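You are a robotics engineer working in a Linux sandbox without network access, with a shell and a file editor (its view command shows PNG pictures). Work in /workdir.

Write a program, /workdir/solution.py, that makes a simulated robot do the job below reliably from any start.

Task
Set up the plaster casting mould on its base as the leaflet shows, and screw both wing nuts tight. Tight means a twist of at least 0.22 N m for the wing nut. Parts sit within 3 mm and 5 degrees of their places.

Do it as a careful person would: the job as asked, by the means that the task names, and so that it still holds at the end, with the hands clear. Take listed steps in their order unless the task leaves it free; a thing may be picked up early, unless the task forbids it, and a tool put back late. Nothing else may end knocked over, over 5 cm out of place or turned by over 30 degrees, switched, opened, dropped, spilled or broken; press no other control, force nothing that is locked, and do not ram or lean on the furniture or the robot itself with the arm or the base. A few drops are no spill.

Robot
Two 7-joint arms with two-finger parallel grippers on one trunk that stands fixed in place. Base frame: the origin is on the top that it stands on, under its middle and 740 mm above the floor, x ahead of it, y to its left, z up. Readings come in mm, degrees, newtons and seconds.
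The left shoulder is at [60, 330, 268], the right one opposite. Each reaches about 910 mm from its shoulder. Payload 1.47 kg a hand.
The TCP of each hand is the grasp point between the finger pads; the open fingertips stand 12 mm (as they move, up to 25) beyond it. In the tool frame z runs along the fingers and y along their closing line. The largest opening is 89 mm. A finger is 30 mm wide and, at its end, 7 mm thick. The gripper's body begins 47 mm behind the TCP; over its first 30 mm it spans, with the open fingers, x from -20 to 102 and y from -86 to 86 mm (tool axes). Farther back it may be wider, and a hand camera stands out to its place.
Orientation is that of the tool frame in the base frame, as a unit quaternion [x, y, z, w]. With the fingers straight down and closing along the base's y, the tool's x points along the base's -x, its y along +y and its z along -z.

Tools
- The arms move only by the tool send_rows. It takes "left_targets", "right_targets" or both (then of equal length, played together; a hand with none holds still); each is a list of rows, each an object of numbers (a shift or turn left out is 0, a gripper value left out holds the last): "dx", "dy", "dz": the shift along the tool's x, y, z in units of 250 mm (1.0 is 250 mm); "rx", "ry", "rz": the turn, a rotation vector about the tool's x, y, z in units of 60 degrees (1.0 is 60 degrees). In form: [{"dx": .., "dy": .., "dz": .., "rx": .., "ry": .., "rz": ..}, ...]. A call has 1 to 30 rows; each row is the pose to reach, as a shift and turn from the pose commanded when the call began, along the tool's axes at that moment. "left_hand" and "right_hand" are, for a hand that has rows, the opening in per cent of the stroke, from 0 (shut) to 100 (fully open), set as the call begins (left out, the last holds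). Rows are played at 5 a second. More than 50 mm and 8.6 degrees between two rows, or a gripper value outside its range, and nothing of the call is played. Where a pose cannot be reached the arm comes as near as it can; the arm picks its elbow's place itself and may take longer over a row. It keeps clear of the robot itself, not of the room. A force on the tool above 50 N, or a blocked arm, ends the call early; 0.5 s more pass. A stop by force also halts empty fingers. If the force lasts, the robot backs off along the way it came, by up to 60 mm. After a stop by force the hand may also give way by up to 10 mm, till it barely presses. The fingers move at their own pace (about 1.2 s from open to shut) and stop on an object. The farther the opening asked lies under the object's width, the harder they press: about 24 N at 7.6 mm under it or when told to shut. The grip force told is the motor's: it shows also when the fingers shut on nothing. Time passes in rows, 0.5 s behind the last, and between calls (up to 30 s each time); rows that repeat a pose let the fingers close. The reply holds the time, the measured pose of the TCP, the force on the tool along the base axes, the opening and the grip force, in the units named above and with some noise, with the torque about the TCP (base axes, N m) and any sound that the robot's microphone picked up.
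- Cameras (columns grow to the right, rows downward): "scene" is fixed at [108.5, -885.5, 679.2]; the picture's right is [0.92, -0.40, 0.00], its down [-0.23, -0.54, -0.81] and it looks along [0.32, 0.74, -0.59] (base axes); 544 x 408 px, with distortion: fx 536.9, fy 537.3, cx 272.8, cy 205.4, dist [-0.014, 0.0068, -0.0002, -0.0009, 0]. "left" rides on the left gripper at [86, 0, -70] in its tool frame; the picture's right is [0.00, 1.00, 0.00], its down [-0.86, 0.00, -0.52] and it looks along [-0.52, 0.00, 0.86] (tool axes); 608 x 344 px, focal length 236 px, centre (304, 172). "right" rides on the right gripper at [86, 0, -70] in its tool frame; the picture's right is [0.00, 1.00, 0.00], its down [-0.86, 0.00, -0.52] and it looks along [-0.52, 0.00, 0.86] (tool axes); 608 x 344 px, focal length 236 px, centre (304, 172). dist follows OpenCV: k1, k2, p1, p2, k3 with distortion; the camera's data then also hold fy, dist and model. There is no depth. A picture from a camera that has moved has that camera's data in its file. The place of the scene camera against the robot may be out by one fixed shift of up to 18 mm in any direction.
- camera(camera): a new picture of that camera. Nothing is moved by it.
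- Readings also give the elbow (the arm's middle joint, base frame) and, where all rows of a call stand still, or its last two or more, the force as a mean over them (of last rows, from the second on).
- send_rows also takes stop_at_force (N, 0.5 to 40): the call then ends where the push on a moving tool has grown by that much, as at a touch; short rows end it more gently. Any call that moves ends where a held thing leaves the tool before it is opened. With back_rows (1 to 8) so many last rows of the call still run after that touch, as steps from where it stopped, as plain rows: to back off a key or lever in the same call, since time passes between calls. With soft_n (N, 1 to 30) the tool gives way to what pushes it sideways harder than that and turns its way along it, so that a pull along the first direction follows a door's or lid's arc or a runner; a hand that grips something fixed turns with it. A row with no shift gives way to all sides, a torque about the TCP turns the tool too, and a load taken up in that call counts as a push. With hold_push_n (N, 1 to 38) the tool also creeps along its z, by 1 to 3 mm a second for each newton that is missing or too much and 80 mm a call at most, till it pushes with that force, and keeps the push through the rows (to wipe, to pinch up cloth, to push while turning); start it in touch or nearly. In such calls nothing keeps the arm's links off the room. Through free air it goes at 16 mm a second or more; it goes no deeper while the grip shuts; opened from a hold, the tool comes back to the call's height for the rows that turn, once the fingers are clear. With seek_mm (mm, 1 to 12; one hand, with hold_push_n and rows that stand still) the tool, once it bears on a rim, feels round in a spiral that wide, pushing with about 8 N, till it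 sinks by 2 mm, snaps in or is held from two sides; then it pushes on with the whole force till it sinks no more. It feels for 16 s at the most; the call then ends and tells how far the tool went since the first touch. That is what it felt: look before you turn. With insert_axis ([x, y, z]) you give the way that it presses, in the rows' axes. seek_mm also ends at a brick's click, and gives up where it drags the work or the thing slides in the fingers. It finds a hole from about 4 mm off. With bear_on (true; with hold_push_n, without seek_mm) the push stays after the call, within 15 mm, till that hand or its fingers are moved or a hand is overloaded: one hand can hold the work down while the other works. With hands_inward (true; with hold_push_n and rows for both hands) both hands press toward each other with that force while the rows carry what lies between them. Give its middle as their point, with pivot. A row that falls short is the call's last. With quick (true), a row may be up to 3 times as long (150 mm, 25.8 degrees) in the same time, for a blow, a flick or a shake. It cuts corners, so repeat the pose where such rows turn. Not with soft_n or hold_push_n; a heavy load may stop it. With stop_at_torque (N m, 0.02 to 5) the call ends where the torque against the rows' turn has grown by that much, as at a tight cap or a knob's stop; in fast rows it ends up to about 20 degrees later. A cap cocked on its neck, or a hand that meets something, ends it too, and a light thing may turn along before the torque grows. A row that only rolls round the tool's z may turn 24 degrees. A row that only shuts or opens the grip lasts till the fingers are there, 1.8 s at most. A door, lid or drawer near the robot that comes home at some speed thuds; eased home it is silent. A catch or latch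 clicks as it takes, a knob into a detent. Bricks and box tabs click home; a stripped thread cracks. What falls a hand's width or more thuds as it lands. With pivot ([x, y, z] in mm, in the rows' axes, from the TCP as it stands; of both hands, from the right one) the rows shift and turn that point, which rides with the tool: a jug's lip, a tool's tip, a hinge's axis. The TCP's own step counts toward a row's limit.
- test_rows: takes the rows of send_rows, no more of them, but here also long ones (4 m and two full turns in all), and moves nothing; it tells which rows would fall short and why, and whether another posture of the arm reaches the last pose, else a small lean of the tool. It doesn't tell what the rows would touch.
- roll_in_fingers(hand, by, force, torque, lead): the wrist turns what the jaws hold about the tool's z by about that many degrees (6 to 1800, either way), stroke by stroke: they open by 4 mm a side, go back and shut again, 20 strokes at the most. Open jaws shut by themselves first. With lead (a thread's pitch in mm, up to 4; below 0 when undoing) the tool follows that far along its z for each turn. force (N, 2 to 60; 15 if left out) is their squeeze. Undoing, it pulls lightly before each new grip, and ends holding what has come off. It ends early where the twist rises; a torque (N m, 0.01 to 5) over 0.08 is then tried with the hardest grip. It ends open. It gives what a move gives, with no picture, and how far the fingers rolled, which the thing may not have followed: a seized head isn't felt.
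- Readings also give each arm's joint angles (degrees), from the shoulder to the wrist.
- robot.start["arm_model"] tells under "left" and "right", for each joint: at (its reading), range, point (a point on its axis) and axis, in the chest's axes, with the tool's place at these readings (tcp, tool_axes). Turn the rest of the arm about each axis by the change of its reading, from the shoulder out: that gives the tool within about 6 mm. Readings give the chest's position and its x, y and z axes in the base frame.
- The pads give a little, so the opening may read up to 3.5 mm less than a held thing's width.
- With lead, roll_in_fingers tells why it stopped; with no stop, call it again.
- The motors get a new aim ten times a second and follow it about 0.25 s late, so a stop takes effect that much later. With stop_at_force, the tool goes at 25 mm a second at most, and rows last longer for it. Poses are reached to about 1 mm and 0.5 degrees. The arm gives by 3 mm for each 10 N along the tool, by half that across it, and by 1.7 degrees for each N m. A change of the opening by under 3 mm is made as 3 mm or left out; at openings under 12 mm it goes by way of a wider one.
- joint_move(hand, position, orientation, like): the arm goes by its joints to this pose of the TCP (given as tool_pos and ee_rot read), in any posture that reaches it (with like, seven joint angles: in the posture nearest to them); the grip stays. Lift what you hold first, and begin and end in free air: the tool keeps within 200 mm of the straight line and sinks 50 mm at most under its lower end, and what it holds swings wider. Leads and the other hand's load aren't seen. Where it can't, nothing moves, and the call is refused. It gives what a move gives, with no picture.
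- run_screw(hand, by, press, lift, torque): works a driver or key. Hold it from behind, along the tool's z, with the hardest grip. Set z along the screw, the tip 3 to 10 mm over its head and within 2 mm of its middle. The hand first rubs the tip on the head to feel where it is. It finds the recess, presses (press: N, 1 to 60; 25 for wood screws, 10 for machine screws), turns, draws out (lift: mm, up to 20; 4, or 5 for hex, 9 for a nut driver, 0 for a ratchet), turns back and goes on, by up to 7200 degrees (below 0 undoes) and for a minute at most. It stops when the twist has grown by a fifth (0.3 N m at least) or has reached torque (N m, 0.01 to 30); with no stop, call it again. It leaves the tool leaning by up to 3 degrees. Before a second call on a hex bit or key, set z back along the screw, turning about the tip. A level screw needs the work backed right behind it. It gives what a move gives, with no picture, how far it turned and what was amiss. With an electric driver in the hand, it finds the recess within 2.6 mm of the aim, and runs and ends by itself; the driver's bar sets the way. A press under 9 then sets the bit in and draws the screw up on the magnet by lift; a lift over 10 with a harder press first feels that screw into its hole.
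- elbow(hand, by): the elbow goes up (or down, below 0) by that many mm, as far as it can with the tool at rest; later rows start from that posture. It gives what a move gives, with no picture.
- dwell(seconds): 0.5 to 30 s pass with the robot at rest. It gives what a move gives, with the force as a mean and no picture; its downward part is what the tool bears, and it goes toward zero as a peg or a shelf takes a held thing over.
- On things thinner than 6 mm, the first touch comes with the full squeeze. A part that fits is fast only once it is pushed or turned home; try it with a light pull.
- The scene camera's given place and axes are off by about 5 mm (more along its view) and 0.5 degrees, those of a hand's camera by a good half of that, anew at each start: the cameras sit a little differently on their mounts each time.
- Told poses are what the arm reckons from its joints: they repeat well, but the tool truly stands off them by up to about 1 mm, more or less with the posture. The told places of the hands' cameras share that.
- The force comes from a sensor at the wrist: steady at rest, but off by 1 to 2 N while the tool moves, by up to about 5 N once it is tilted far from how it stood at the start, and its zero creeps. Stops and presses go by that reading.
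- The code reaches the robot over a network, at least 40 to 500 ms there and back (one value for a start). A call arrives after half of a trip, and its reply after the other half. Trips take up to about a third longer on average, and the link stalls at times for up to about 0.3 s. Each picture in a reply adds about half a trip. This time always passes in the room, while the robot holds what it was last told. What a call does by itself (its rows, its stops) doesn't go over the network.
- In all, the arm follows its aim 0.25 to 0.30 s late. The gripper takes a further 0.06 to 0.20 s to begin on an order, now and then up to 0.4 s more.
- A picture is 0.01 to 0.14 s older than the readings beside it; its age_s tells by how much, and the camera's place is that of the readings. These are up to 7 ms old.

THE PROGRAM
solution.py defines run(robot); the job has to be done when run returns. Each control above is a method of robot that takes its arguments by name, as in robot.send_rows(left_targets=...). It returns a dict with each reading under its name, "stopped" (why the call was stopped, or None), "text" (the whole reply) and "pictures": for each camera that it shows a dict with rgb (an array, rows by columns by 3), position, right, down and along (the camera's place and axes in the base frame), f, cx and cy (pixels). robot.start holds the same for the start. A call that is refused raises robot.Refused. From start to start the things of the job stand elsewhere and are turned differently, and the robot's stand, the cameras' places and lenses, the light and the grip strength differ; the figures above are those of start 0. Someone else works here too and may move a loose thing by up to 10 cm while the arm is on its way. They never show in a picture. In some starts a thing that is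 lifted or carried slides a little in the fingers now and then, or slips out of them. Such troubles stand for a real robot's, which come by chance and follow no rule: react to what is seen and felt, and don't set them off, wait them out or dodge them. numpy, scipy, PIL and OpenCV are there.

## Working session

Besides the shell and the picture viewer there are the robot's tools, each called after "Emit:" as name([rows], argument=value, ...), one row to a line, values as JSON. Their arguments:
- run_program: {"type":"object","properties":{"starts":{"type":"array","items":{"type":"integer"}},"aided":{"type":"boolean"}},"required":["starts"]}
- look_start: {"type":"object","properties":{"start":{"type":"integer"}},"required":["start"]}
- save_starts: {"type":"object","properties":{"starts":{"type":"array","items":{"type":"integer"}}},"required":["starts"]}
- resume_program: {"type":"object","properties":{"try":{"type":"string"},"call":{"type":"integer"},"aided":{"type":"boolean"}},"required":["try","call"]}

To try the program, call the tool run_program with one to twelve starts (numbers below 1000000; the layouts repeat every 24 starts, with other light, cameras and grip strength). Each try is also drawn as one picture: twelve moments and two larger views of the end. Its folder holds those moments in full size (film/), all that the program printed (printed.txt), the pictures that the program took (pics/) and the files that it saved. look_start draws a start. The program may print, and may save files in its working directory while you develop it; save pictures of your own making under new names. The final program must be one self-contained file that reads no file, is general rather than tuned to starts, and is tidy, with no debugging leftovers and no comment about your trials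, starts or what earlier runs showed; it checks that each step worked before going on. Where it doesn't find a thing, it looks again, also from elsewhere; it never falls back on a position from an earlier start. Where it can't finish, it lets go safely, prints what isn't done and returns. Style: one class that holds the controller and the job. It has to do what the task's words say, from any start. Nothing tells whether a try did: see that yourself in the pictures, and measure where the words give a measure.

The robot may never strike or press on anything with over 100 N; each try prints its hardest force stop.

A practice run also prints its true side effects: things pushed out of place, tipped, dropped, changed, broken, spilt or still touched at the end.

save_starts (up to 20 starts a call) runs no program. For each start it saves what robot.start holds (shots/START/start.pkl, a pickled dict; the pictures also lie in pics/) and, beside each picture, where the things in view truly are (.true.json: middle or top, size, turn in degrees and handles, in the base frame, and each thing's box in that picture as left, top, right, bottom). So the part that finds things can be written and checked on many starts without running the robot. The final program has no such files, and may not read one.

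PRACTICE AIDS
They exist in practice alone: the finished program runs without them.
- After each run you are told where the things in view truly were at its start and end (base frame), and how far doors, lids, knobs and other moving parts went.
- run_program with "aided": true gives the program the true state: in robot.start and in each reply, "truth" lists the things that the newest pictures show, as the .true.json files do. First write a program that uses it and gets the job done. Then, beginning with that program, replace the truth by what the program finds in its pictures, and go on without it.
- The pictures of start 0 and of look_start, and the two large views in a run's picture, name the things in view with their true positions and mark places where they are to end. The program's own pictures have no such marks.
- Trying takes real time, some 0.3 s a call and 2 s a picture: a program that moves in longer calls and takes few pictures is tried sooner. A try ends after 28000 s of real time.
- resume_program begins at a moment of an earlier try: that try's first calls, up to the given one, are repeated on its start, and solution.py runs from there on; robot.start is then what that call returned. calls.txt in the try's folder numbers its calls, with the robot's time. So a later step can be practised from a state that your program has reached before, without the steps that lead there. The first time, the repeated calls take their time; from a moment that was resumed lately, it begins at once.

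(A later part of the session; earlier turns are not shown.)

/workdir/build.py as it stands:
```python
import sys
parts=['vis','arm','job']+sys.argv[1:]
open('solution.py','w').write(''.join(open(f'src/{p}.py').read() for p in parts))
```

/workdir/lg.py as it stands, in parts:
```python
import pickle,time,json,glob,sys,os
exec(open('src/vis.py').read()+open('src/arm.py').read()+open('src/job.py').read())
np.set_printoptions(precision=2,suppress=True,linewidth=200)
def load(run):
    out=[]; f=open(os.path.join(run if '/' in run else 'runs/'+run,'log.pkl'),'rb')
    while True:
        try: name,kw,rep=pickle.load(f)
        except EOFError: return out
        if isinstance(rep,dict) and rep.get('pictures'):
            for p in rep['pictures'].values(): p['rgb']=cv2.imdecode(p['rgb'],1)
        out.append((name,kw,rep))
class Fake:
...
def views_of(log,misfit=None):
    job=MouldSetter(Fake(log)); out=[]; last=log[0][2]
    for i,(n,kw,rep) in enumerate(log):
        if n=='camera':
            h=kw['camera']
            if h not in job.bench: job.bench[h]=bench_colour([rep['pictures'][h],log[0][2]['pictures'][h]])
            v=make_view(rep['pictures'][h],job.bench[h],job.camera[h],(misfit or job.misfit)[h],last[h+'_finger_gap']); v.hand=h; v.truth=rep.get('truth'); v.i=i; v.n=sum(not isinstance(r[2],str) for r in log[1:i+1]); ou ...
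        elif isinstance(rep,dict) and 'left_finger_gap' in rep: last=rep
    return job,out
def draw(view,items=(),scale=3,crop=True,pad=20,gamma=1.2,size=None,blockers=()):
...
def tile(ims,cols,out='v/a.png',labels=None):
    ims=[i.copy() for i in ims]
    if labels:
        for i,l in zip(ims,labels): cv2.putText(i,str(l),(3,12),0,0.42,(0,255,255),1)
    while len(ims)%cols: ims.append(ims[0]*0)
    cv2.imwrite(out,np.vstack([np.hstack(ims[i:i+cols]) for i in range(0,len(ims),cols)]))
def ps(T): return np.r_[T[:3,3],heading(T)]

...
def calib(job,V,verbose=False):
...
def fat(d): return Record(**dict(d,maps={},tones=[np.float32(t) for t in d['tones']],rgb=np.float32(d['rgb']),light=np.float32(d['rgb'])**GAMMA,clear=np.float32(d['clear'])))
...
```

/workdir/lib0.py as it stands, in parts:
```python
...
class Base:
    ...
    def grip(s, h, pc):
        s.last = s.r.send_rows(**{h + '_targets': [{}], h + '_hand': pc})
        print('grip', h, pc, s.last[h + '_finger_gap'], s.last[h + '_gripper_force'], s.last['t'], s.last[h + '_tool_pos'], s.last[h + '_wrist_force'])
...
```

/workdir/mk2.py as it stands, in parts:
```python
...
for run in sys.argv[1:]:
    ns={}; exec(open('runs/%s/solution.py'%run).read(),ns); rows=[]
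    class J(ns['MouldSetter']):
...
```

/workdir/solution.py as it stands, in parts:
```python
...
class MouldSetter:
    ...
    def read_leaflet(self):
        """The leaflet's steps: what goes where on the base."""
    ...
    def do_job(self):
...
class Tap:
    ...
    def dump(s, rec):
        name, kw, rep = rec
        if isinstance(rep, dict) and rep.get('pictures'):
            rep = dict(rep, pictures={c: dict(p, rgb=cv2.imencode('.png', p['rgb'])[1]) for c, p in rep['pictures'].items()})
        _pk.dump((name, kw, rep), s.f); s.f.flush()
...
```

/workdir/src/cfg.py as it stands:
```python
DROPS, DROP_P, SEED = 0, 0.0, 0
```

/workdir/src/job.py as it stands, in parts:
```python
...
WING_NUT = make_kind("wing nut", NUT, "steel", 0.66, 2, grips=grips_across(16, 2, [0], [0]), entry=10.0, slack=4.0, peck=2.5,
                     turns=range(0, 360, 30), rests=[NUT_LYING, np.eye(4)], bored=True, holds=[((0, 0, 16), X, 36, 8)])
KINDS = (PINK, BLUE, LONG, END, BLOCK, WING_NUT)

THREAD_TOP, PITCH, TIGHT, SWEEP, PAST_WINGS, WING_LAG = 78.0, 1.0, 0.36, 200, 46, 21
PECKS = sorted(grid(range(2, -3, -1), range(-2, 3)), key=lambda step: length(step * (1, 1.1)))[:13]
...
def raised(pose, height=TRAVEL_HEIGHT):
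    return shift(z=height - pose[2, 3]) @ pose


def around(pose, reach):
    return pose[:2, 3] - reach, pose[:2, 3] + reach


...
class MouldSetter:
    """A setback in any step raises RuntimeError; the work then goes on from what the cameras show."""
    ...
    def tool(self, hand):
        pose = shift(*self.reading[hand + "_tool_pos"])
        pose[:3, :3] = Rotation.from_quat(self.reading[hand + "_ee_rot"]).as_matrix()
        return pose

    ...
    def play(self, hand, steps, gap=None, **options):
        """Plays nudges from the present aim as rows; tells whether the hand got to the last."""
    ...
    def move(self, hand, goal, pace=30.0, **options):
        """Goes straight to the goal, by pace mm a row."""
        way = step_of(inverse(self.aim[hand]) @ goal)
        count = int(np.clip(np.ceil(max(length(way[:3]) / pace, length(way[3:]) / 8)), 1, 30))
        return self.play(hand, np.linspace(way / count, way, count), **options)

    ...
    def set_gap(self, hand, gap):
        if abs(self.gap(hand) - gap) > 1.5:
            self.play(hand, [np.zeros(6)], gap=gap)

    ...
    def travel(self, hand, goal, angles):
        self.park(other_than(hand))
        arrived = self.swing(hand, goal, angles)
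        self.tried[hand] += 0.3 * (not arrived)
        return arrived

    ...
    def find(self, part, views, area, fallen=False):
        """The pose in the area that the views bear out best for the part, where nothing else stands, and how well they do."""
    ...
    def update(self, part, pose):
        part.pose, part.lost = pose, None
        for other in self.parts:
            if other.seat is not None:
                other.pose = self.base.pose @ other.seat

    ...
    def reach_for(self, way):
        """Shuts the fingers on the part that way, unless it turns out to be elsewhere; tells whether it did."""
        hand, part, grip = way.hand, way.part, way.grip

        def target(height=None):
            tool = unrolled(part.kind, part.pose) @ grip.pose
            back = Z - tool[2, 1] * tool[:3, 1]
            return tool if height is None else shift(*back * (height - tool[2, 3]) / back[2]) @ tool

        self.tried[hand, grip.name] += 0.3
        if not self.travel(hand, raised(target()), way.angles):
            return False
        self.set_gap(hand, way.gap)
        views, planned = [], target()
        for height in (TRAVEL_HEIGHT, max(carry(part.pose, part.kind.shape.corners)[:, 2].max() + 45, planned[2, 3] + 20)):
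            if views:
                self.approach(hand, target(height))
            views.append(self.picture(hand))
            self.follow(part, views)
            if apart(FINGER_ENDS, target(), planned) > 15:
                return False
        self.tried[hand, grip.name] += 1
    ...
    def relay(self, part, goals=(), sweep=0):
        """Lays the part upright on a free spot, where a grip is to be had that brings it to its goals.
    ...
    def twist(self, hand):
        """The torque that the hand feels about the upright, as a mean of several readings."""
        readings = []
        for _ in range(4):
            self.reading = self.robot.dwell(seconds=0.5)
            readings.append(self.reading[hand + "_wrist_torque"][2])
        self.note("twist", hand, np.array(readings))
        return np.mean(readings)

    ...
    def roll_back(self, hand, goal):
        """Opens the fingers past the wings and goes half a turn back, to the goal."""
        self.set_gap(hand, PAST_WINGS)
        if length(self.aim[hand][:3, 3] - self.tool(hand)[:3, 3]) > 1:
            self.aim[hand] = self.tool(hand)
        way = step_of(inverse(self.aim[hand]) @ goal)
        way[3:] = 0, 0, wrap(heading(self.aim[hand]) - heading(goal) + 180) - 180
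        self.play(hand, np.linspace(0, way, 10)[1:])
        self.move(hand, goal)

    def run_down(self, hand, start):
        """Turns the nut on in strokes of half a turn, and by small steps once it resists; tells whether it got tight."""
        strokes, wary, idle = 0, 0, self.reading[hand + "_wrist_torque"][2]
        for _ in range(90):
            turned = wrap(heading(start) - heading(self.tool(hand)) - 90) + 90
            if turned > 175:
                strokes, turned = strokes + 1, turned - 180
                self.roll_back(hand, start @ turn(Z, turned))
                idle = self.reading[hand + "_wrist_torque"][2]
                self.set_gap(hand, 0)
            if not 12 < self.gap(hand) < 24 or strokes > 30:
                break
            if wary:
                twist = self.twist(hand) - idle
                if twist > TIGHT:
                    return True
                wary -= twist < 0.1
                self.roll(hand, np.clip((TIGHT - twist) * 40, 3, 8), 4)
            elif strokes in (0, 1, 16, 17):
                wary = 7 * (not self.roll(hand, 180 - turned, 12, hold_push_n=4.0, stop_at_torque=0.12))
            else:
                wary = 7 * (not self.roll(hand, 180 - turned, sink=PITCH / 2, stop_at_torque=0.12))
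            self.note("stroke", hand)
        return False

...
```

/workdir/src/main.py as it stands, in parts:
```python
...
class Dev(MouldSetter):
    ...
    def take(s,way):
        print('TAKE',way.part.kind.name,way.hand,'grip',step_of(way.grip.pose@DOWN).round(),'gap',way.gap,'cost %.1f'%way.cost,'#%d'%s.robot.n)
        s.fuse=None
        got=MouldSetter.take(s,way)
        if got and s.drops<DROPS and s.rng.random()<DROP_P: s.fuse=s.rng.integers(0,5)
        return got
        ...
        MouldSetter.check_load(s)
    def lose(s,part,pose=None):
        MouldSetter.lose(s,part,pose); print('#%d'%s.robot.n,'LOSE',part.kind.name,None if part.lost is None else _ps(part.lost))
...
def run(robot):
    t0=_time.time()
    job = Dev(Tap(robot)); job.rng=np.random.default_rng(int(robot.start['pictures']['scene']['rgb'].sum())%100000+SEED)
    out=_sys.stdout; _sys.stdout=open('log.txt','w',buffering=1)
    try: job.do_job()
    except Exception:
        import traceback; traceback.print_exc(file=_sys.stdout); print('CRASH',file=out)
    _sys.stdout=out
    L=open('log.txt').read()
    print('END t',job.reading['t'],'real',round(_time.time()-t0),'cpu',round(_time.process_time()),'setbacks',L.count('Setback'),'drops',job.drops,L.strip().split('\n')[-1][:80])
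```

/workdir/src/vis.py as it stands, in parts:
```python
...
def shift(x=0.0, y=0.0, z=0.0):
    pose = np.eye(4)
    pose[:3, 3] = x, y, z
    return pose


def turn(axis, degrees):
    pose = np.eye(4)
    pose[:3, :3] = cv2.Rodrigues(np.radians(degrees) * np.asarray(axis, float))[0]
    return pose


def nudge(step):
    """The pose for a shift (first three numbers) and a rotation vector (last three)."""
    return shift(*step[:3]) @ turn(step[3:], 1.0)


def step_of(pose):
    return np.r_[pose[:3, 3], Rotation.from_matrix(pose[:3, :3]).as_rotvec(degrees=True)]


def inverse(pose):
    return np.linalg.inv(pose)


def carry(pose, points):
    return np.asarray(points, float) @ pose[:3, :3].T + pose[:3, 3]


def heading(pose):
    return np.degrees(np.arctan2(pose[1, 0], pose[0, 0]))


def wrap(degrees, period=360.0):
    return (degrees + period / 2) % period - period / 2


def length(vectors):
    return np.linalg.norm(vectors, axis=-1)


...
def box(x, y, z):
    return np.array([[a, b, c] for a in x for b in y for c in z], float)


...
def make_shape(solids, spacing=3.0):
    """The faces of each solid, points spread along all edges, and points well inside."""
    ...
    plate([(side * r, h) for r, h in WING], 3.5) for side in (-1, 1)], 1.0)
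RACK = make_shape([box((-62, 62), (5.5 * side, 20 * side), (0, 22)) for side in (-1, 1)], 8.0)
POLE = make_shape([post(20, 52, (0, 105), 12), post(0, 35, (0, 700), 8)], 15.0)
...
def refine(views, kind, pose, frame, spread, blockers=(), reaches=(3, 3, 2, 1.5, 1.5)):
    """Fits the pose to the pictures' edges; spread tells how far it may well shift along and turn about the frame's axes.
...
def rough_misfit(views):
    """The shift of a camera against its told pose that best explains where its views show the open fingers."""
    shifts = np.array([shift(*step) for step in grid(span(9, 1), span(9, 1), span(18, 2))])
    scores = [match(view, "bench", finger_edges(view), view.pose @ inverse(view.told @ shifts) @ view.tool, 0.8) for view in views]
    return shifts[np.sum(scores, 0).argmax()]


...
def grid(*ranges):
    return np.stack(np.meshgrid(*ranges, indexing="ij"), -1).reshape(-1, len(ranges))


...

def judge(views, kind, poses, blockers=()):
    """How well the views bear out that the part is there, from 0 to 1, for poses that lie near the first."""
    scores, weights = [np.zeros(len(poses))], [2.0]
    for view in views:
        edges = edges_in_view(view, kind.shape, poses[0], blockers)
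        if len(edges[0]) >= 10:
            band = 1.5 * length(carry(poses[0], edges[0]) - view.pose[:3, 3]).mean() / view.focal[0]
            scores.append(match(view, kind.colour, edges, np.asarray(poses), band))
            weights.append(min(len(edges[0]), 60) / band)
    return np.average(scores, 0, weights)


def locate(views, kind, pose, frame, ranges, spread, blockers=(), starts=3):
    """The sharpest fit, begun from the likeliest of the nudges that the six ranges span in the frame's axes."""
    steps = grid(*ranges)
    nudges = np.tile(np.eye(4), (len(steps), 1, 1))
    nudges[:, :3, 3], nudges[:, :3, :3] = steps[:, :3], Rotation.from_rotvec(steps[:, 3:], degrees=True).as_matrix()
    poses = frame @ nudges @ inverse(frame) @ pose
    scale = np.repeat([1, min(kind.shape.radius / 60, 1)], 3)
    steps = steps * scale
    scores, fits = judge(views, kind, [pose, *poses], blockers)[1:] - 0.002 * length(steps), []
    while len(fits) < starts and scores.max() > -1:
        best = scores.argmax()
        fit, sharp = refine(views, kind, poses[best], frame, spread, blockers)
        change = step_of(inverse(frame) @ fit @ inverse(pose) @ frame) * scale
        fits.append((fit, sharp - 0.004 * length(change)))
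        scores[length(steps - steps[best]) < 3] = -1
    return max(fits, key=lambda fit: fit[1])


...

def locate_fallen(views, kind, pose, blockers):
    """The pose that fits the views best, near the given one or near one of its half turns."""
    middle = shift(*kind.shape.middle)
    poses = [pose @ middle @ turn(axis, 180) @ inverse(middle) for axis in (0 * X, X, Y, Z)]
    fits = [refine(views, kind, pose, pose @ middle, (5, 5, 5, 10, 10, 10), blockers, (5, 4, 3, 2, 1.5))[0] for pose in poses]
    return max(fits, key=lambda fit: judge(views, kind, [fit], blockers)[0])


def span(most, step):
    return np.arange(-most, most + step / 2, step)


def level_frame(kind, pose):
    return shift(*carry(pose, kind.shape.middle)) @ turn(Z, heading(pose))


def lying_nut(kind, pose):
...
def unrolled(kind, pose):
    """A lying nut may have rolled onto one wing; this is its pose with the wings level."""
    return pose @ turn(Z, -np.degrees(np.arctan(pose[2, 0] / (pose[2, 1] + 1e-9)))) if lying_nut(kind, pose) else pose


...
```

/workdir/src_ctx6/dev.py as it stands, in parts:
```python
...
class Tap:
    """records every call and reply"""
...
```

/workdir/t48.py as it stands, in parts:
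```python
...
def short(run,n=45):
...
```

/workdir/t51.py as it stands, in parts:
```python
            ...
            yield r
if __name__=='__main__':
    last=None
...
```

View /workdir/v/a.png

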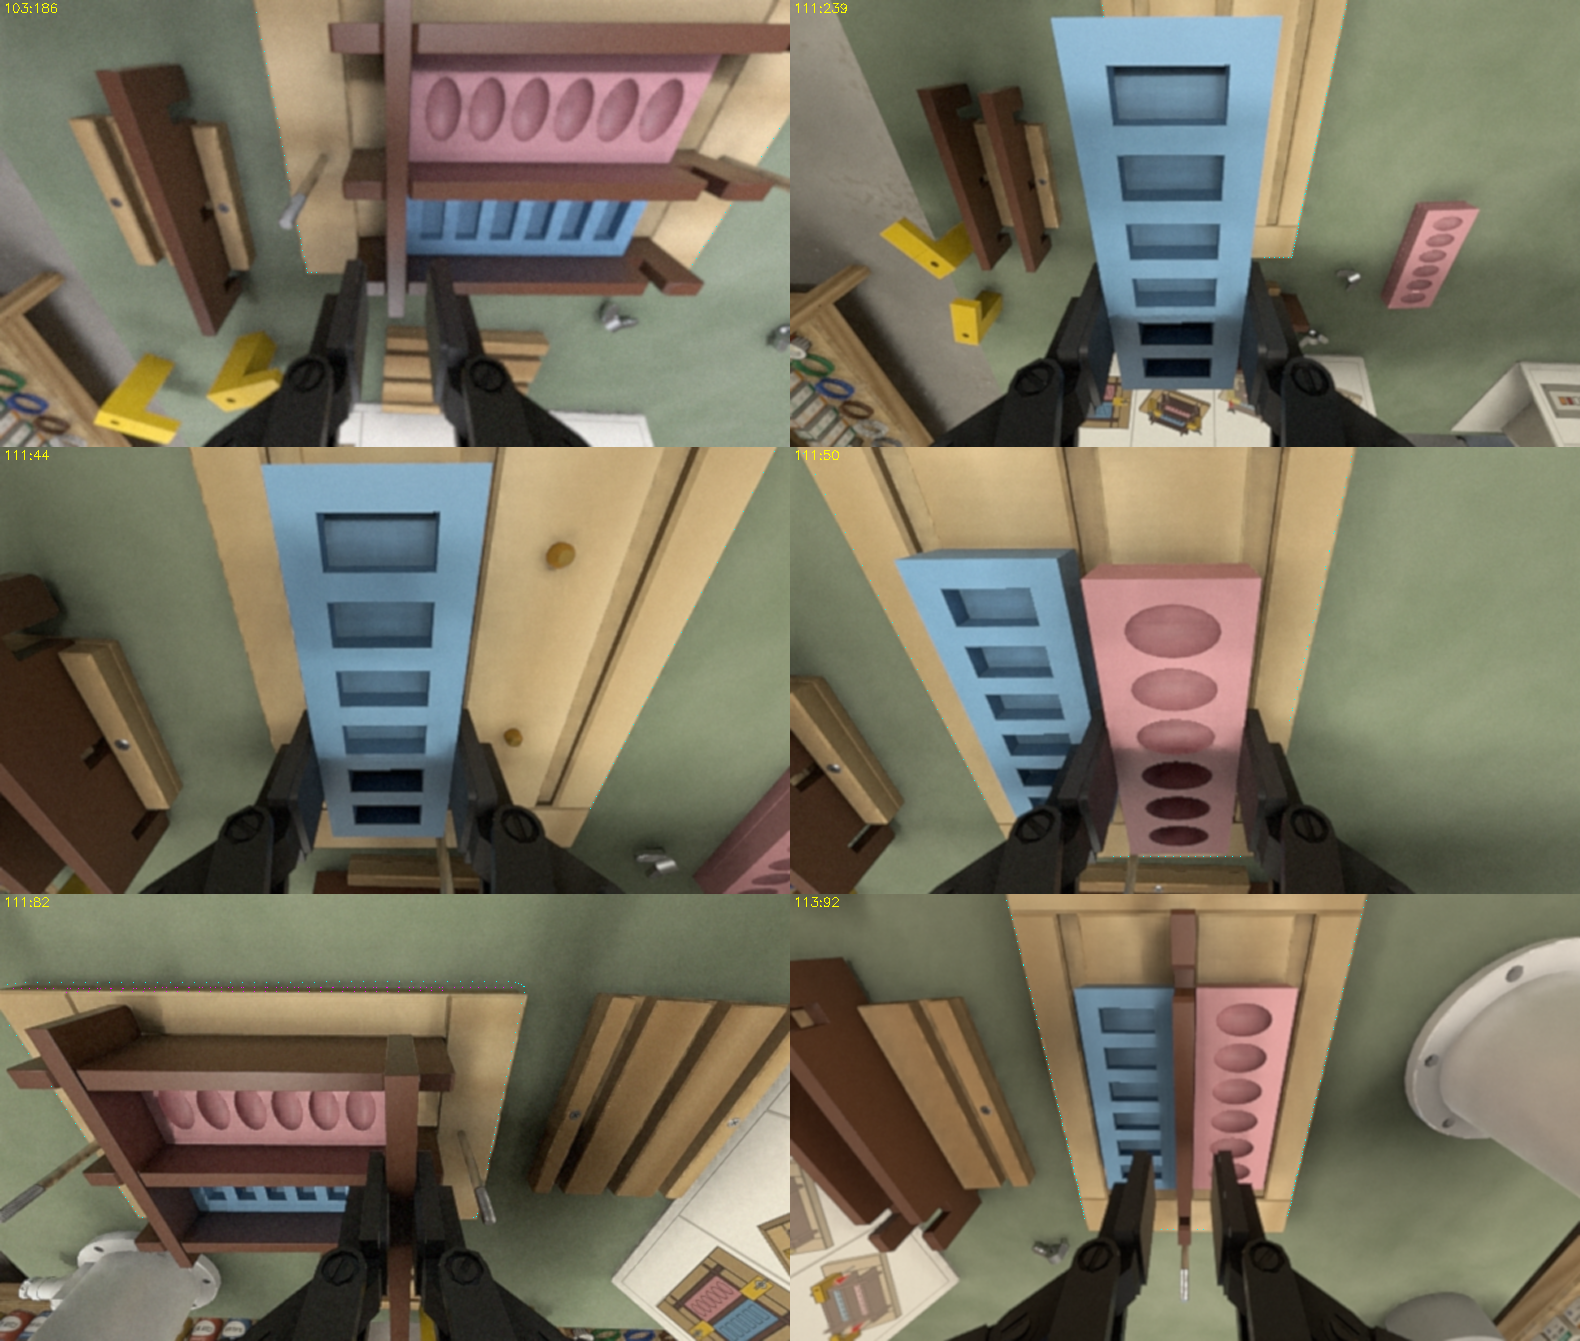

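```bash
cd /workdir && cat > t53.py <<'E'
from t48 import *
run=sys.argv[1]; a,b=map(int,sys.argv[2:4])
job,V=views_of(short('runs/'+run,b+30)); calib(job,V)
W=[v for v in V if a<=v.n<=b]
print([ (t['name'],t['centre'],t['yaw'],t['tilt'],t['foot_top_z']) for t in W[0].truth if sys.argv[4] in t['name']])
tile([draw(v,crop=False,scale=1.25,gamma=1.4) for v in W[:4]],2)
E
python t53.py 028_start106 125 137 long
```

```text
[('long board', [271.0, -316.0, 38.0], -87.0, 0, [13.0, 62.0]), ('long board', [474.0, -309.0, 21.0], -79.0, 90, [16.0, 25.0]), ('long board', [213.0, -319.0, 38.0], -87.0, 0, [13.0, 62.0])]
```

View /workdir/v/a.png

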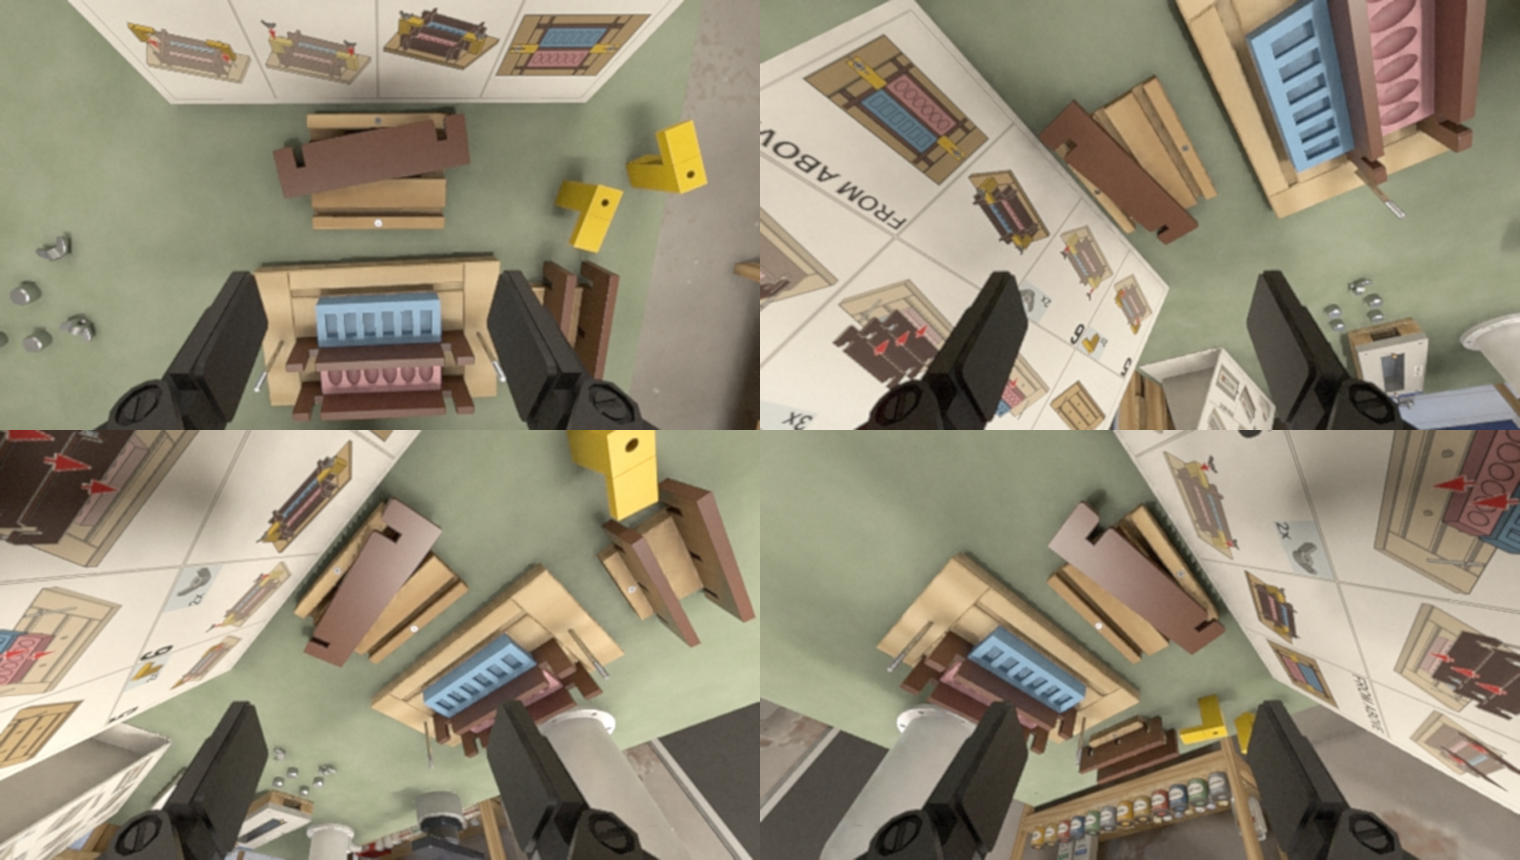

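```bash
cd /workdir && python - <<'E'
s=open('src/vis.py').read()
s=s.replace("RACK = make_shape([box((-62, 62), (5.5 * side, 20 * side), (0, 22)) for side in (-1, 1)], 8.0)","RACK = make_shape([box((-64, 64), (5.5 * side, 20 * side), (0, 16)) for side in (-1, 1)], 8.0)")
open('src/vis.py','w').write(s)
E
cat > mk3.py <<'E'
"""dump the fallen searches of runs"""
from lg import *
import io,contextlib
def thin(v):
    d=dict(vars(v)); d.pop('maps'); d.pop('light'); d['rgb']=np.float16(d['rgb']); d['tones']=[np.float16(t) for t in d['tones']]; d['clear']=np.uint8(d['clear']); return d
class Stop(Exception): pass
for run in sys.argv[1:]:
    ns={}; exec(open('runs/%s/solution.py'%run).read(),ns); rows=[]; seen=Counter()
    names={id(v):k for k,v in ns.items() if k.isupper() and isinstance(v,Record)}
    class J(ns['MouldSetter']):
        def picture(s,h):
            v=super().picture(h); v.truth=s.robot.truth; v.n=s.robot.n; return v
        def look_around(s,point,turned=0):
            V=super().look_around(point,turned); f=sys._getframe(1)
            if f.f_code.co_name=='search':
                part=f.f_locals['part']; T=[t for v in V for t in v.truth or [] if part.kind.name.split()[0] in t['name'] and part.kind.name.split()[-1] in t['name']]
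                key=str(sorted({tuple(t['centre']) for t in T})); seen[key]+=1
                if seen[key]>3: raise Stop
                if seen[key]==1 and V:
                    d=dict(run=run,n=V[0].n,views=[thin(v) for v in V],point=np.array(point),index=[i for i,p in enumerate([*s.parts,s.base]) if p is part][0],base=s.base.pose,
                        parts=[(p.pose,p.seat) for p in s.parts],fixtures=[(names[id(a)],b) for a,b in s.fixtures],truth=list({tuple(t['centre']):t for t in T}.values()),overview=[thin(v) for v in s.overview])
                    pickle.dump(d,open('data/fall_%s_%03d.pk'%(run,d['n']),'wb')); print(run,d['n'],part.kind.name,flush=True,file=sys.stderr)
            return V
    j=J(Fake(load(run)))
    try:
        with contextlib.redirect_stdout(io.StringIO()): j.do_job()
    except Exception as e: print(run,repr(e)[:80])
E
rm data/base_*; (python mk3.py 028_start106 028_start103 028_start126 028_start124 > /tmp/a1 2>&1 & python mk3.py 028_start113 028_start111 028_start112 > /tmp/a2 2>&1; wait); cat /tmp/a1 /tmp/a2; du -sh data; df -h . | tail -1
```

```text
Still running in the background as job /tmp/bash_jobs.1000/603425334407 (pid 8617).
```

```bash
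cat /tmp/a1 /tmp/a2; ps aux | grep mk3 | head -3
```

```text
028_start106 127 long board
028_start103 156 end board
028_start126 66 pink mould
028_start126 457 wing nut
028_start124 379 wing nut
028_start106 Stop()
028_start113 223 wing nut
028_start113 246 wing nut
028_start111 251 end board
028_start111 576 wing nut
028_start112 142 long board
028_start112 204 end board
agent     8650  0.0  0.0   4320  2656 ?        S    20:58   0:00 grep mk3
```

```bash
kill 8624; cd /workdir && cat > fl.py <<'E'
from lg import *
def falls(pat='*'):
    for f in sorted(glob.glob('data/fall_%s.pk'%pat)):
        d=pickle.load(open(f,'rb')); d['name']=f[10:-3]
        P=pickle.load(open('runs/%s/log.pkl'%d['run'],'rb'))
        job=MouldSetter(Record(start={**P[2]},Refused=Exception)); job.base.pose=d['base']
        for p,(pose,seat) in zip(job.parts,d['parts']): p.pose,p.seat=pose,seat
        job.fixtures=[(globals()[a],b) for a,b in d['fixtures']]; job.overview=[fat(v) for v in d['overview']]
        yield Record(job=job,part=[*job.parts,job.base][d['index']],views=[fat(v) for v in d['views']],point=d['point'],truth=d['truth'],name=d['name'])
def centre(kind,pose):
    c=carry(pose,kind.shape.corners); return carry(pose,kind.shape.middle),c[:,2].min(),c[:,2].max()
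def report(r,pose,score):
    if pose is None: return 'none'
    c,lo,hi=centre(r.part.kind,pose); t=min(r.truth,key=lambda t:length(c-t['centre']))
    return 'err %.1f score %.2f tilt %.0f (true %s tilt %d z %s)'%(length(c-t['centre']),score,np.degrees(np.arccos(np.clip(pose[2,2],-1,1))),np.array(t['centre']),t['tilt'],t['foot_top_z'])
if __name__=='__main__':
    ims=[]
    for r in falls(sys.argv[1] if len(sys.argv)>1 else '*'):
        t0=time.time(); sc=[]; r.job.note=lambda w,p,poses,scores: sc.append(np.sort(scores)[::-1][:4])
        pose,score=r.job.find(r.part,r.views,around(shift(*r.point),170),True)
        print(r.name,r.part.kind.name,len(r.views),report(r,pose,score),sc[0],'%.0fs'%(time.time()-t0),flush=True)
        if pose is not None: ims+=[draw(v,[(r.part.kind.shape,pose)],size=(260,170),pad=15) for v in (r.views*2)[:6]]
    tile(ims,6,out=sys.argv[2] if len(sys.argv)>2 else 'v/a.png')
E
timeout 550 python fl.py | cut -c1-200
```

```text
028_start103_156 end board 6 err 1.0 score 0.79 tilt 0 (true [ 291. -396.   28.] tilt 0 z [6.0, 50.0]) [0.79 0.79 0.63 0.55] 13s
028_start106_127 long board 6 err 4.3 score 0.62 tilt 96 (true [ 474. -309.   21.] tilt 90 z [16.0, 25.0]) [0.62 0.26] 9s
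028_start111_251 end board 6 err 10.6 score 0.45 tilt 9 (true [ 293. -135.   40.] tilt 0 z [18.0, 62.0]) [0.45 0.45 0.39 0.38] 9s
028_start111_576 wing nut 6 err 1.0 score 0.76 tilt 2 (true [265.  -5.  10.] tilt 0 z [0.0, 20.0]) [0.76 0.76 0.76 0.74] 9s
028_start112_142 long board 6 err 5.1 score 0.75 tilt 12 (true [ 225. -171.   38.] tilt 0 z [13.0, 62.0]) [0.75 0.53] 9s
028_start112_204 end board 6 err 0.8 score 0.83 tilt 0 (true [ 291. -304.   28.] tilt 0 z [6.0, 50.0]) [0.83 0.83 0.82 0.63] 12s
028_start113_223 wing nut 6 err 0.4 score 0.80 tilt 91 (true [344. -82.   8.] tilt 90 z [-6.0, 21.0]) [0.8  0.79 0.77 0.73] 9s
028_start113_246 wing nut 6 err 1.1 score 0.80 tilt 87 (true [429. 139.   8.] tilt 90 z [-6.0, 21.0]) [0.8  0.8  0.77 0.77] 8s
028_start124_379 wing nut 6 err 1.0 score 0.75 tilt 0 (true [200. -17.  10.] tilt 0 z [0.0, 20.0]) [0.75 0.44 0.43 0.43] 9s
028_start126_066 pink mould 6 err 0.9 score 0.90 tilt 0 (true [314. 193.  10.] tilt 0 z [0.0, 19.0]) [0.9  0.9  0.63 0.63] 6s
028_start126_457 wing nut 6 err 0.9 score 0.74 tilt 95 (true [ 354. -195.    8.] tilt 90 z [-6.0, 21.0]) [0.74 0.73 0.73 0.71] 7s
```

```bash
cd /workdir && python - <<'E'
s=open('src/vis.py').read()
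s=s.replace('''def judge(views, kind, poses, blockers=()):''','''def judge(views, kind, poses, blockers=(), pixels=1.5):''')
s=s.replace("band = 1.5 * length(carry(poses[0], edges[0])","band = pixels * length(carry(poses[0], edges[0])")
s=s.replace('''    steps = grid(*ranges)
    nudges = np.tile(np.eye(4), (len(steps), 1, 1))
    nudges[:, :3, 3], nudges[:, :3, :3] = steps[:, :3], Rotation.from_rotvec(steps[:, 3:], degrees=True).as_matrix()
    poses = frame @ nudges @ inverse(frame) @ pose
''','''    steps = grid(*ranges)
    poses = frame @ nudge(steps) @ inverse(frame) @ pose
''')
s=s.replace('''    """The pose for a shift (first three numbers) and a rotation vector (last three)."""
    return shift(*step[:3]) @ turn(step[3:], 1.0)
''','''    """The pose for a shift (first three numbers) and a rotation vector (last three); for rows of those, as many poses."""
    pose = np.tile(np.eye(4), (*step.shape[:-1], 1, 1))
    pose[..., :3, 3], pose[..., :3, :3] = step[..., :3], Rotation.from_rotvec(step[..., 3:], degrees=True).as_matrix()
    return pose
''')
s=s.replace("shifts = np.array([shift(*step) for step in grid(span(9, 1), span(9, 1), span(18, 2))])","shifts = nudge(grid(span(9, 1), span(9, 1), span(18, 2), [0], [0], [0]))")
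a=s.index("def locate_fallen"); b=s.index("def span")
s=s[:a]+'''def locate_fallen(views, kind, pose, blockers):
    """The pose that fits the views best, near the given one or near one of its half turns."""
    random, middle = np.random.default_rng(0), shift(*kind.shape.middle)
    spread = kind.shape.points.var(0)
    scale = np.r_[1, 1, 1, np.degrees(1 / np.sqrt(spread.sum() - spread))]
    for pixels in np.geomspace(min(kind.shape.radius / 7, 6), 1.5, 6):
        for _ in range(2):
            steps = random.normal(size=(150, 6)) * scale * pixels * 0.7
            scores = judge(views, kind, [pose, *pose @ middle @ nudge(steps) @ inverse(middle)], blockers, pixels)[1:]
            pose = pose @ middle @ nudge(steps[np.argsort(-scores)[:12]].mean(0)) @ inverse(middle)
        turned = [pose @ middle @ turn(axis, 180) @ inverse(middle) for axis in (0 * X, X, Y, Z)]
        pose = max(turned, key=lambda pose: judge(views, kind, [pose], blockers, pixels)[0])
    return refine(views, kind, pose, pose @ middle, (5, 5, 5, 10, 10, 10), blockers)[0]


'''+s[b:]
open('src/vis.py','w').write(s)
E
timeout 550 python fl.py | cut -c1-200
```

```text
028_start103_156 end board 6 err 1.0 score 0.79 tilt 0 (true [ 291. -396.   28.] tilt 0 z [6.0, 50.0]) [0.79 0.79 0.79 0.79] 17s
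028_start106_127 long board 6 err 1.4 score 0.84 tilt 90 (true [ 474. -309.   21.] tilt 90 z [16.0, 25.0]) [0.84 0.84 0.84 0.71] 14s
028_start111_251 end board 6 err 0.7 score 0.79 tilt 0 (true [ 293. -135.   40.] tilt 0 z [18.0, 62.0]) [0.79 0.79 0.79 0.79] 15s
028_start111_576 wing nut 6 err 1.0 score 0.76 tilt 2 (true [265.  -5.  10.] tilt 0 z [0.0, 20.0]) [0.76 0.76 0.76 0.76] 13s
028_start112_142 long board 6 err 1.0 score 0.81 tilt 0 (true [ 225. -171.   38.] tilt 0 z [13.0, 62.0]) [0.81 0.81 0.81 0.81] 14s
028_start112_204 end board 6 err 0.7 score 0.83 tilt 0 (true [ 291. -304.   28.] tilt 0 z [6.0, 50.0]) [0.83 0.83 0.82 0.82] 17s
028_start113_223 wing nut 6 err 0.4 score 0.80 tilt 91 (true [344. -82.   8.] tilt 90 z [-6.0, 21.0]) [0.8  0.79 0.79 0.79] 12s
028_start113_246 wing nut 6 err 1.1 score 0.80 tilt 87 (true [429. 139.   8.] tilt 90 z [-6.0, 21.0]) [0.8 0.8 0.8 0.8] 11s
028_start124_379 wing nut 6 err 1.0 score 0.75 tilt 0 (true [200. -17.  10.] tilt 0 z [0.0, 20.0]) [0.75 0.48 0.46 0.46] 12s
028_start126_066 pink mould 6 err 0.9 score 0.90 tilt 0 (true [314. 193.  10.] tilt 0 z [0.0, 19.0]) [0.9 0.9 0.9 0.9] 10s
028_start126_457 wing nut 6 err 0.8 score 0.74 tilt 89 (true [ 354. -195.    8.] tilt 90 z [-6.0, 21.0]) [0.74 0.74 0.74 0.74] 12s
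```

```bash
cd /workdir && python - <<'E'
s=open('src/job.py').read()
s=s.replace("holds=[((0, 0, 16), X, 36, 8)])","holds=[((0, 0, 16), X, 36, 8), ((0, 0, 10), Z, 20, 8)])")
s=s.replace('''        self.tried[hand, grip.name] += 0.3
        if not self.travel(hand, raised(target()), way.angles):
            return False
''','''        self.tried[hand, grip.name] += 0.3
        if not self.travel(hand, raised(target()), way.angles):
            self.tried[hand, grip.name] += 2
            return False
''')
# nut strokes
s=s.replace('''        self.set_gap(hand, PAST_WINGS)
        if length(self.aim[hand][:3, 3] - self.tool(hand)[:3, 3]) > 1:
            self.aim[hand] = self.tool(hand)
        way = step_of(inverse(self.aim[hand]) @ goal)
        way[3:] = 0, 0, wrap(heading(self.aim[hand]) - heading(goal) + 180) - 180
        self.play(hand, np.linspace(0, way, 10)[1:])
        self.move(hand, goal)
''','''        self.set_gap(hand, PAST_WINGS)
        way = step_of(inverse(self.aim[hand]) @ goal)
        way[3:] = 0, 0, wrap(heading(self.aim[hand]) - heading(goal) + 180) - 180
        self.play(hand, np.linspace(0, way, 10)[1:])
        if length((self.aim[hand] - self.tool(hand))[:3, 3]) > 1:
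            self.aim[hand] = self.tool(hand)
        self.move(hand, goal)
''')
s=s.replace("self.roll_back(hand, start @ turn(Z, turned))","self.roll_back(hand, shift(z=max(4 - strokes * PITCH / 2, 0)) @ start @ turn(Z, turned))")
s=s.replace('''        for _ in range(4):
            self.reading = self.robot.dwell(seconds=0.5)''','''        for seconds in (1.0, 0.5, 0.5, 0.5):
            self.reading = self.robot.dwell(seconds=seconds)''')
s=s.replace("WING_LAG = 78.0, 1.0, 0.36,","WING_LAG = 78.0, 1.0, 0.35,")
open('src/job.py','w').write(s)
E
cat > t54.py <<'E'
from fl import *
for r in falls(sys.argv[1]):
    job,part=r.job,r.part; pose,score=job.find(part,r.views,around(shift(*r.point),170),True); job.update(part,pose); print(report(r,pose,score))
    t0=time.time()
    def take(w):
        T=unrolled(part.kind,part.pose)@w.grip.pose; print('take',w.hand,w.grip.name,T[:3,3],T[:3,2],'gap',w.gap,'cost %.1f'%w.cost); return True
    def ho(M):
        for m in M[:5]: print('  meet %.1f'%m.cost,m.grip.name,'taker z',(m.pose@m.grip.pose)[:3,2],(m.pose@m.grip.pose)[:3,3],m.giving.round(),m.taking.round())
    job.take=take; job.hand_over=ho; job.set_down=lambda l: print('lay',len(l),ps(l[0]))
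    try: job.relay(part)
    except RuntimeError as e: print(e)
    print('%.0fs'%(time.time()-t0))
E
python t54.py 028_start106_127 | sed 's/np.float64//g' | cut -c1-250; python t9.py 16 14
```

```text
err 1.4 score 0.84 tilt 90 (true [ 474. -309.   21.] tilt 90 z [16.0, 25.0])
take right ((80.0), (0.0), (24.0), 49, (-0.0), 0, 0) [ 487.86 -387.98   38.75] [ 0.  0. -1.] gap 71 cost 4.2
  meet 7.5 ((0.0), (0.0), (0.0), 9, 0, 0, 0) taker z [-0.74 -0.49 -0.46] [177.79  90.29 243.44] [ 73. -36.   0. 161. -25.  34. -33.] [  5.  -8.   0. 126.  37. 113. 131.]
  meet 7.5 ((0.0), (0.0), (0.0), 9, 0, 0, 180) taker z [-0.74 -0.49 -0.46] [177.79  90.29 243.44] [ 73. -36.   0. 161. -25.  34. -33.] [  5.  -8.   0. 126.  37. 113. -49.]
  meet 7.6 ((0.0), (0.0), (0.0), 9, 0, 0, 0) taker z [-0.53 -0.63 -0.56] [171.48  94.59 246.56] [ 68. -36.   0. 165. -29.  20. -48.] [ -4. -29.   0. 140.  40. 110. 136.]
  meet 7.6 ((0.0), (0.0), (0.0), 9, 0, 0, 180) taker z [-0.53 -0.63 -0.56] [171.48  94.59 246.56] [ 68. -36.   0. 165. -29.  20. -48.] [ -4. -29.   0. 140.  40. 110. -44.]
  meet 7.7 ((0.0), (0.0), (0.0), 9, 0, 0, 0) taker z [-0.88 -0.45  0.15] [181.77  89.23 225.5 ] [ 54. -25.   0. 148.  33.  57. -80.] [  5.  33.   0. 115.  41. 125. 137.]
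lay 64 [156.  76.   0.  45.]
4s
16: bL x0 t0 c5 | pL x0 t0 c12 | lL x0 t0 c6 | lL x0 t0 c6 | lL x0 t0 c5 | eR x29 t0 c10 | eR x29 t0 c9 | cR x6 t0 c6 | cR x6 t0 c6 | ~wR x-6 t0 c5 | z4 6s
14: bL x0 t0 c5 | pL x0 t0 c12 | lR x0 t0 c6 | lR x0 t0 c8 | lR x0 t0 c5 | eR x-29 t0 c9 | eR x29 t0 c9 | cR x6 t0 c6 | cR x6 t0 c6 | ~wR x4 t45 c29 | z4 ~wL x5 t1 c5 | z4 7s
```

```bash
cd /workdir && cat > mkstate.py <<'E'
"""mkstate.py RUN N: the job's state when call N of that run has returned (a setback or a step's start)"""
from lg import *
import io,contextlib
run,N=sys.argv[1],int(sys.argv[2])
class Stop(Exception): pass
ns={}; exec(open('runs/%s/solution.py'%run).read(),ns)
names={id(v):k for k,v in ns.items() if k.isupper() and isinstance(v,Record)}
class F(Fake):
    done=0
    def __getattr__(s,name):
        f=Fake.__getattr__(s,name)
        def call(**kw):
            if s.done>=N: raise Stop
            r=f(**kw); s.done+=1; return r
        return call
cls=ns['MouldSetter']
if ns.get('DROPS') or ns.get('STATE'):
    class Quiet(ns['Dev']):
        def note(s,*a): pass
    cls=Quiet
j=cls(F(load(run))); j.rng=np.random.default_rng(int(j.robot.start['pictures']['scene']['rgb'].sum())%100000+ns.get('SEED',0))
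try:
    with contextlib.redirect_stdout(io.StringIO()): j.do_job()
except Stop: pass
ov=[{k:v for k,v in vars(v).items() if k not in('maps',)} for v in j.overview]
L=j.load and {**vars(j.load),'part':[i for i,p in enumerate(j.parts) if p is j.load.part][0]}
pickle.dump(dict(parts=[(p.pose,p.seat,p.lost) for p in [j.base,*j.parts]],misfit=j.misfit,bench=j.bench,camera=j.camera,aim=j.aim,parked=j.parked,load=L,
   fixtures=[(names[id(a)],b) for a,b in j.fixtures],overview=ov),open('data/state_%s_%d.pk'%(run,N),'wb'))
print('state',[(p.kind.name[:5],p.seat is not None,p.lost is not None) for p in j.parts if p.seat is not None or p.lost is not None],'load',bool(L))
E
python - <<'E'
s=open('/workdir/src/main.py').read()
s=s.replace("    out=_sys.stdout;","""    if STATE:
        d=_pk.load(open('/workdir/data/state_%s.pk'%STATE,'rb'))
        for p,(p.pose,p.seat,p.lost) in zip([job.base,*job.parts],d['parts']): pass
        job.misfit,job.bench,job.camera,job.aim,job.parked=(d[k] for k in('misfit','bench','camera','aim','parked'))
        job.fixtures=[(globals()[a],b) for a,b in d['fixtures']]; job.overview=[Record(maps={},**v) for v in d['overview']]
        job.load=d['load'] and Record(**{**d['load'],'part':job.parts[d['load']['part']]}); job.steps=job.read_leaflet()[:UPTO]
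    out=_sys.stdout;""")
s=s.replace("    def lose(s","""    def read_leaflet(s): return MouldSetter.read_leaflet(s)[:UPTO]
    def lose(s""")
open('/workdir/src/main.py','w').write(s)
E
python mkstate.py 028_start106 124; sed -n 122,126p runs/028_start106/calls.txt | cut -c1-150
echo "DROPS, DROP_P, SEED, STATE, UPTO, MOST_SETBACKS = 0, 0.0, 0, '028_start106_124', 5, 3" > src/cfg.py; python build.py dev cfg main
```

```text
state [('pink ', True, False), ('blue ', True, False), ('long ', True, False), ('long ', True, False), ('long ', False, True)] load False
122 287.6 s send_rows
123 289.4 s send_rows
124 291.6 s send_rows
125 294.4 s joint_move
126 296.9 s send_rows
```

Emit:
resume_program(try="028_start106", call=124, aided=true)

```text
start 106: the program crashed; ended at 292 s after 0 calls; force stops 0; side effects: none; picture: runs/029_start106/film.png
truly, at the start (base frame, mm): mould base middle [272.0, -316.0, 44.0], turned -87.0 degrees; pink bead mould middle [360.0, -91.0, 10.0], turned 174.0 degrees; blue dentil mould middle [208.0, -39.0, 10.0], turned -171.0 degrees; long board middle [417.0, -315.0, 31.0], turned -90.0 degrees; long board middle [457.0, -315.0, 31.0], turned -90.0 degrees; long board middle [497.0, -315.0, 31.0], turned -90.0 degrees; end board middle [280.0, -504.0, 28.0], turned 0.0 degrees; clamp block middle [472.0, -588.0, 27.0], turned 24.0 degrees; end board middle [280.0, -546.0, 28.0], turned 0.0 degrees; clamp block middle [417.0, -518.0, 27.0], turned 165.0 degrees; wing nut middle [374.0, 44.0, 8.0], turned 119.0 degrees; wing nut middle [276.0, 38.0, 8.0], turned -122.0 degrees; dimmer knob middle [320.0, 90.0, 7.0], turned -90.0 degrees; dimmer knob middle [260.0, 90.0, 7.0], turned -90.0 degrees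; dimmer knob middle [320.0, 144.0, 7.0], turned -90.0 degrees; dimmer knob middle [260.0, 144.0, 7.0], turned -90.0 degrees
truly, at the end (base frame, mm): mould base middle [271.0, -316.0, 44.0], turned -87.0 degrees; pink bead mould middle [242.0, -317.0, 28.0], turned -87.0 degrees; blue dentil mould middle [301.0, -315.0, 28.0], turned 93.0 degrees; long board middle [271.0, -316.0, 38.0], turned -87.0 degrees; long board middle [474.0, -309.0, 21.0], turned -79.0 degrees; long board middle [213.0, -319.0, 38.0], turned -87.0 degrees; end board middle [280.0, -504.0, 28.0], turned 0.0 degrees; clamp block middle [472.0, -588.0, 27.0], turned 24.0 degrees; end board middle [280.0, -546.0, 28.0], turned 0.0 degrees; clamp block middle [417.0, -518.0, 27.0], turned 165.0 degrees; wing nut middle [374.0, 44.0, 8.0], turned 119.0 degrees; wing nut middle [276.0, 38.0, 8.0], turned -122.0 degrees; mould leaflet middle [624.0, -315.0, 133.0], turned -90.0 degrees; grid frame middle [363.0, 344.0, 4.0], turned -90.0 degrees; cover plate middle [447.0, 337.0, 10.0], turned -90.0 degrees; switch leaflet middle [624.0, 340.0, 133.0], turned -90.0 degrees
Traceback (most recent call last):
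  File "solution.py", line 1617, in run
    job = Dev(Tap(robot)); job.rng=np.random.default_rng(int(robot.start['pictures']['scene']['rgb'].sum())%100000+SEED)
  File "solution.py", line 820, in __init__
    self.camera = {hand: inverse(self.tool(hand)) @ told_pose(robot.start["pictures"][hand]) for hand in HANDS}
                                                              ~~~~~~~~~~~~~~~~~~~~~~~^^^^^^
KeyError: 'left'
```

```bash
cd /workdir && python - <<'E'
s=open('/workdir/src/main.py').read()
s=s.replace("    job = Dev(Tap(robot)); job.rng=np.random.default_rng(int(robot.start[","""    if STATE:
        d=_pk.load(open('/workdir/data/state_%s.pk'%STATE,'rb'))
        robot.start={**d['start'],**robot.start,'pictures':d['start']['pictures']}
    job = Dev(Tap(robot)); job.rng=np.random.default_rng(int(robot.start[""")
open('/workdir/src/main.py','w').write(s)
s=open('/workdir/mkstate.py').read()
s=s.replace("pickle.dump(dict(parts","pickle.dump(dict(start=j.robot.start,parts")
open('/workdir/mkstate.py','w').write(s)
E
python mkstate.py 028_start106 124; python build.py dev cfg main
```

```text
state [('pink ', True, False), ('blue ', True, False), ('long ', True, False), ('long ', True, False), ('long ', False, True)] load False
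```

Emit:
resume_program(try="028_start106", call=124, aided=true)

```text
start 106: the program ran to its end; ended at 447 s after 67 calls; force stops 0; side effects: none; picture: runs/030_start106/film.png
truly, at the start (base frame, mm): mould base middle [272.0, -316.0, 44.0], turned -87.0 degrees; pink bead mould middle [360.0, -91.0, 10.0], turned 174.0 degrees; blue dentil mould middle [208.0, -39.0, 10.0], turned -171.0 degrees; long board middle [417.0, -315.0, 31.0], turned -90.0 degrees; long board middle [457.0, -315.0, 31.0], turned -90.0 degrees; long board middle [497.0, -315.0, 31.0], turned -90.0 degrees; end board middle [280.0, -504.0, 28.0], turned 0.0 degrees; clamp block middle [472.0, -588.0, 27.0], turned 24.0 degrees; end board middle [280.0, -546.0, 28.0], turned 0.0 degrees; clamp block middle [417.0, -518.0, 27.0], turned 165.0 degrees; wing nut middle [374.0, 44.0, 8.0], turned 119.0 degrees; wing nut middle [276.0, 38.0, 8.0], turned -122.0 degrees; dimmer knob middle [320.0, 90.0, 7.0], turned -90.0 degrees; dimmer knob middle [260.0, 90.0, 7.0], turned -90.0 degrees; dimmer knob middle [320.0, 144.0, 7.0], turned -90.0 degrees; dimmer knob middle [260.0, 144.0, 7.0], turned -90.0 degrees
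truly, at the end (base frame, mm): mould base middle [271.0, -317.0, 44.0], turned -87.0 degrees; pink bead mould middle [242.0, -318.0, 28.0], turned -87.0 degrees; blue dentil mould middle [301.0, -316.0, 28.0], turned 93.0 degrees; long board middle [271.0, -317.0, 38.0], turned -87.0 degrees; long board middle [329.0, -315.0, 38.0], turned -87.0 degrees; long board middle [213.0, -320.0, 38.0], turned -87.0 degrees; end board middle [280.0, -504.0, 28.0], turned 0.0 degrees; clamp block middle [472.0, -588.0, 27.0], turned 24.0 degrees; end board middle [280.0, -546.0, 28.0], turned 0.0 degrees; clamp block middle [417.0, -518.0, 27.0], turned 165.0 degrees; wing nut middle [374.0, 44.0, 8.0], turned 119.0 degrees; wing nut middle [276.0, 38.0, 8.0], turned -122.0 degrees; grid frame middle [363.0, 344.0, 4.0], turned -90.0 degrees; dimmer module middle [359.0, 552.0, 22.0], turned -90.0 degrees; cover plate middle [447.0, 337.0, 10.0], turned -90.0 degrees; dimmer module middle [225.0, 552.0, 22.0], turned -90.0 degrees
END t 447.1 real 92 cpu 27 setbacks 0 drops 0 The mould is set up and both wing nuts are tight.
```

```bash
cd /workdir && cat runs/030_start106/log.txt | cut -c1-220 | head -60
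```

```text
#13 FIND long board [ 426.5 -317.1   16.8  179.5] tilt1 0.78 [0.78 0.78]
#13 INSPECT [0.92 0.9  0.79 0.81]
TAKE long board right grip [-0.  0. 54.  0. -0.  0.] gap 31 cost 4.4 #13
#16    follow [ 426.6 -316.9   16.8  179.4] 0.00 long board [0.75 0.75 0.67]
#18    follow [ 426.6 -317.3   16.8  179.6] 0.01 long board [0.75 0.74 0.6 ]
#24 held [ 0.4  0.1 -0.1  0.  -0.1 -0. ]
#26 held [-0. -0. -0.  0. -0. -0.]
TAKE long board right grip [  0.  -0.  54.   0.  -0. 180.] gap 31 cost 5.4 #30
#33    follow [488.  109.5   0.  -90. ] 0.00 long board [0.78 0.78 0.65]
#35    follow [487.8 109.5   0.  -90.1] 0.00 long board [0.82 0.82 0.64]
#41 held [-0.8  0.  -0.3  0.   0.1 -0. ]
#41    follow [ 271.  -317.7    0.3   92.8] 0.00 base [0.75 0.3  0.28]
#43 held [ 0.  0.  0.  0. -0. -0.]
#43    follow [ 270.9 -317.9    0.3   92.7] 0.02 base [0.81 0.49 0.25]
#47 peck short 2.9 [-0.5, -0.3, -0.6]
#48 firm short 2.6 [0.0, 1.3, 0.5]
#49 wiggle short -0.5 [-1.8, -0.7, 4.8]
#52    follow [ 271.1 -316.7    0.3   92.6] 0.08 base [0.81 0.61 0.23]
#52 CONFIRM long board [ 0.9 -0.6 -0.1 -0.   0.2  0.1] q0.58 t 418.8
#66 INSPECT [0.9  0.83 0.76 0.78 0.77]
The mould is set up and both wing nuts are tight.
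```

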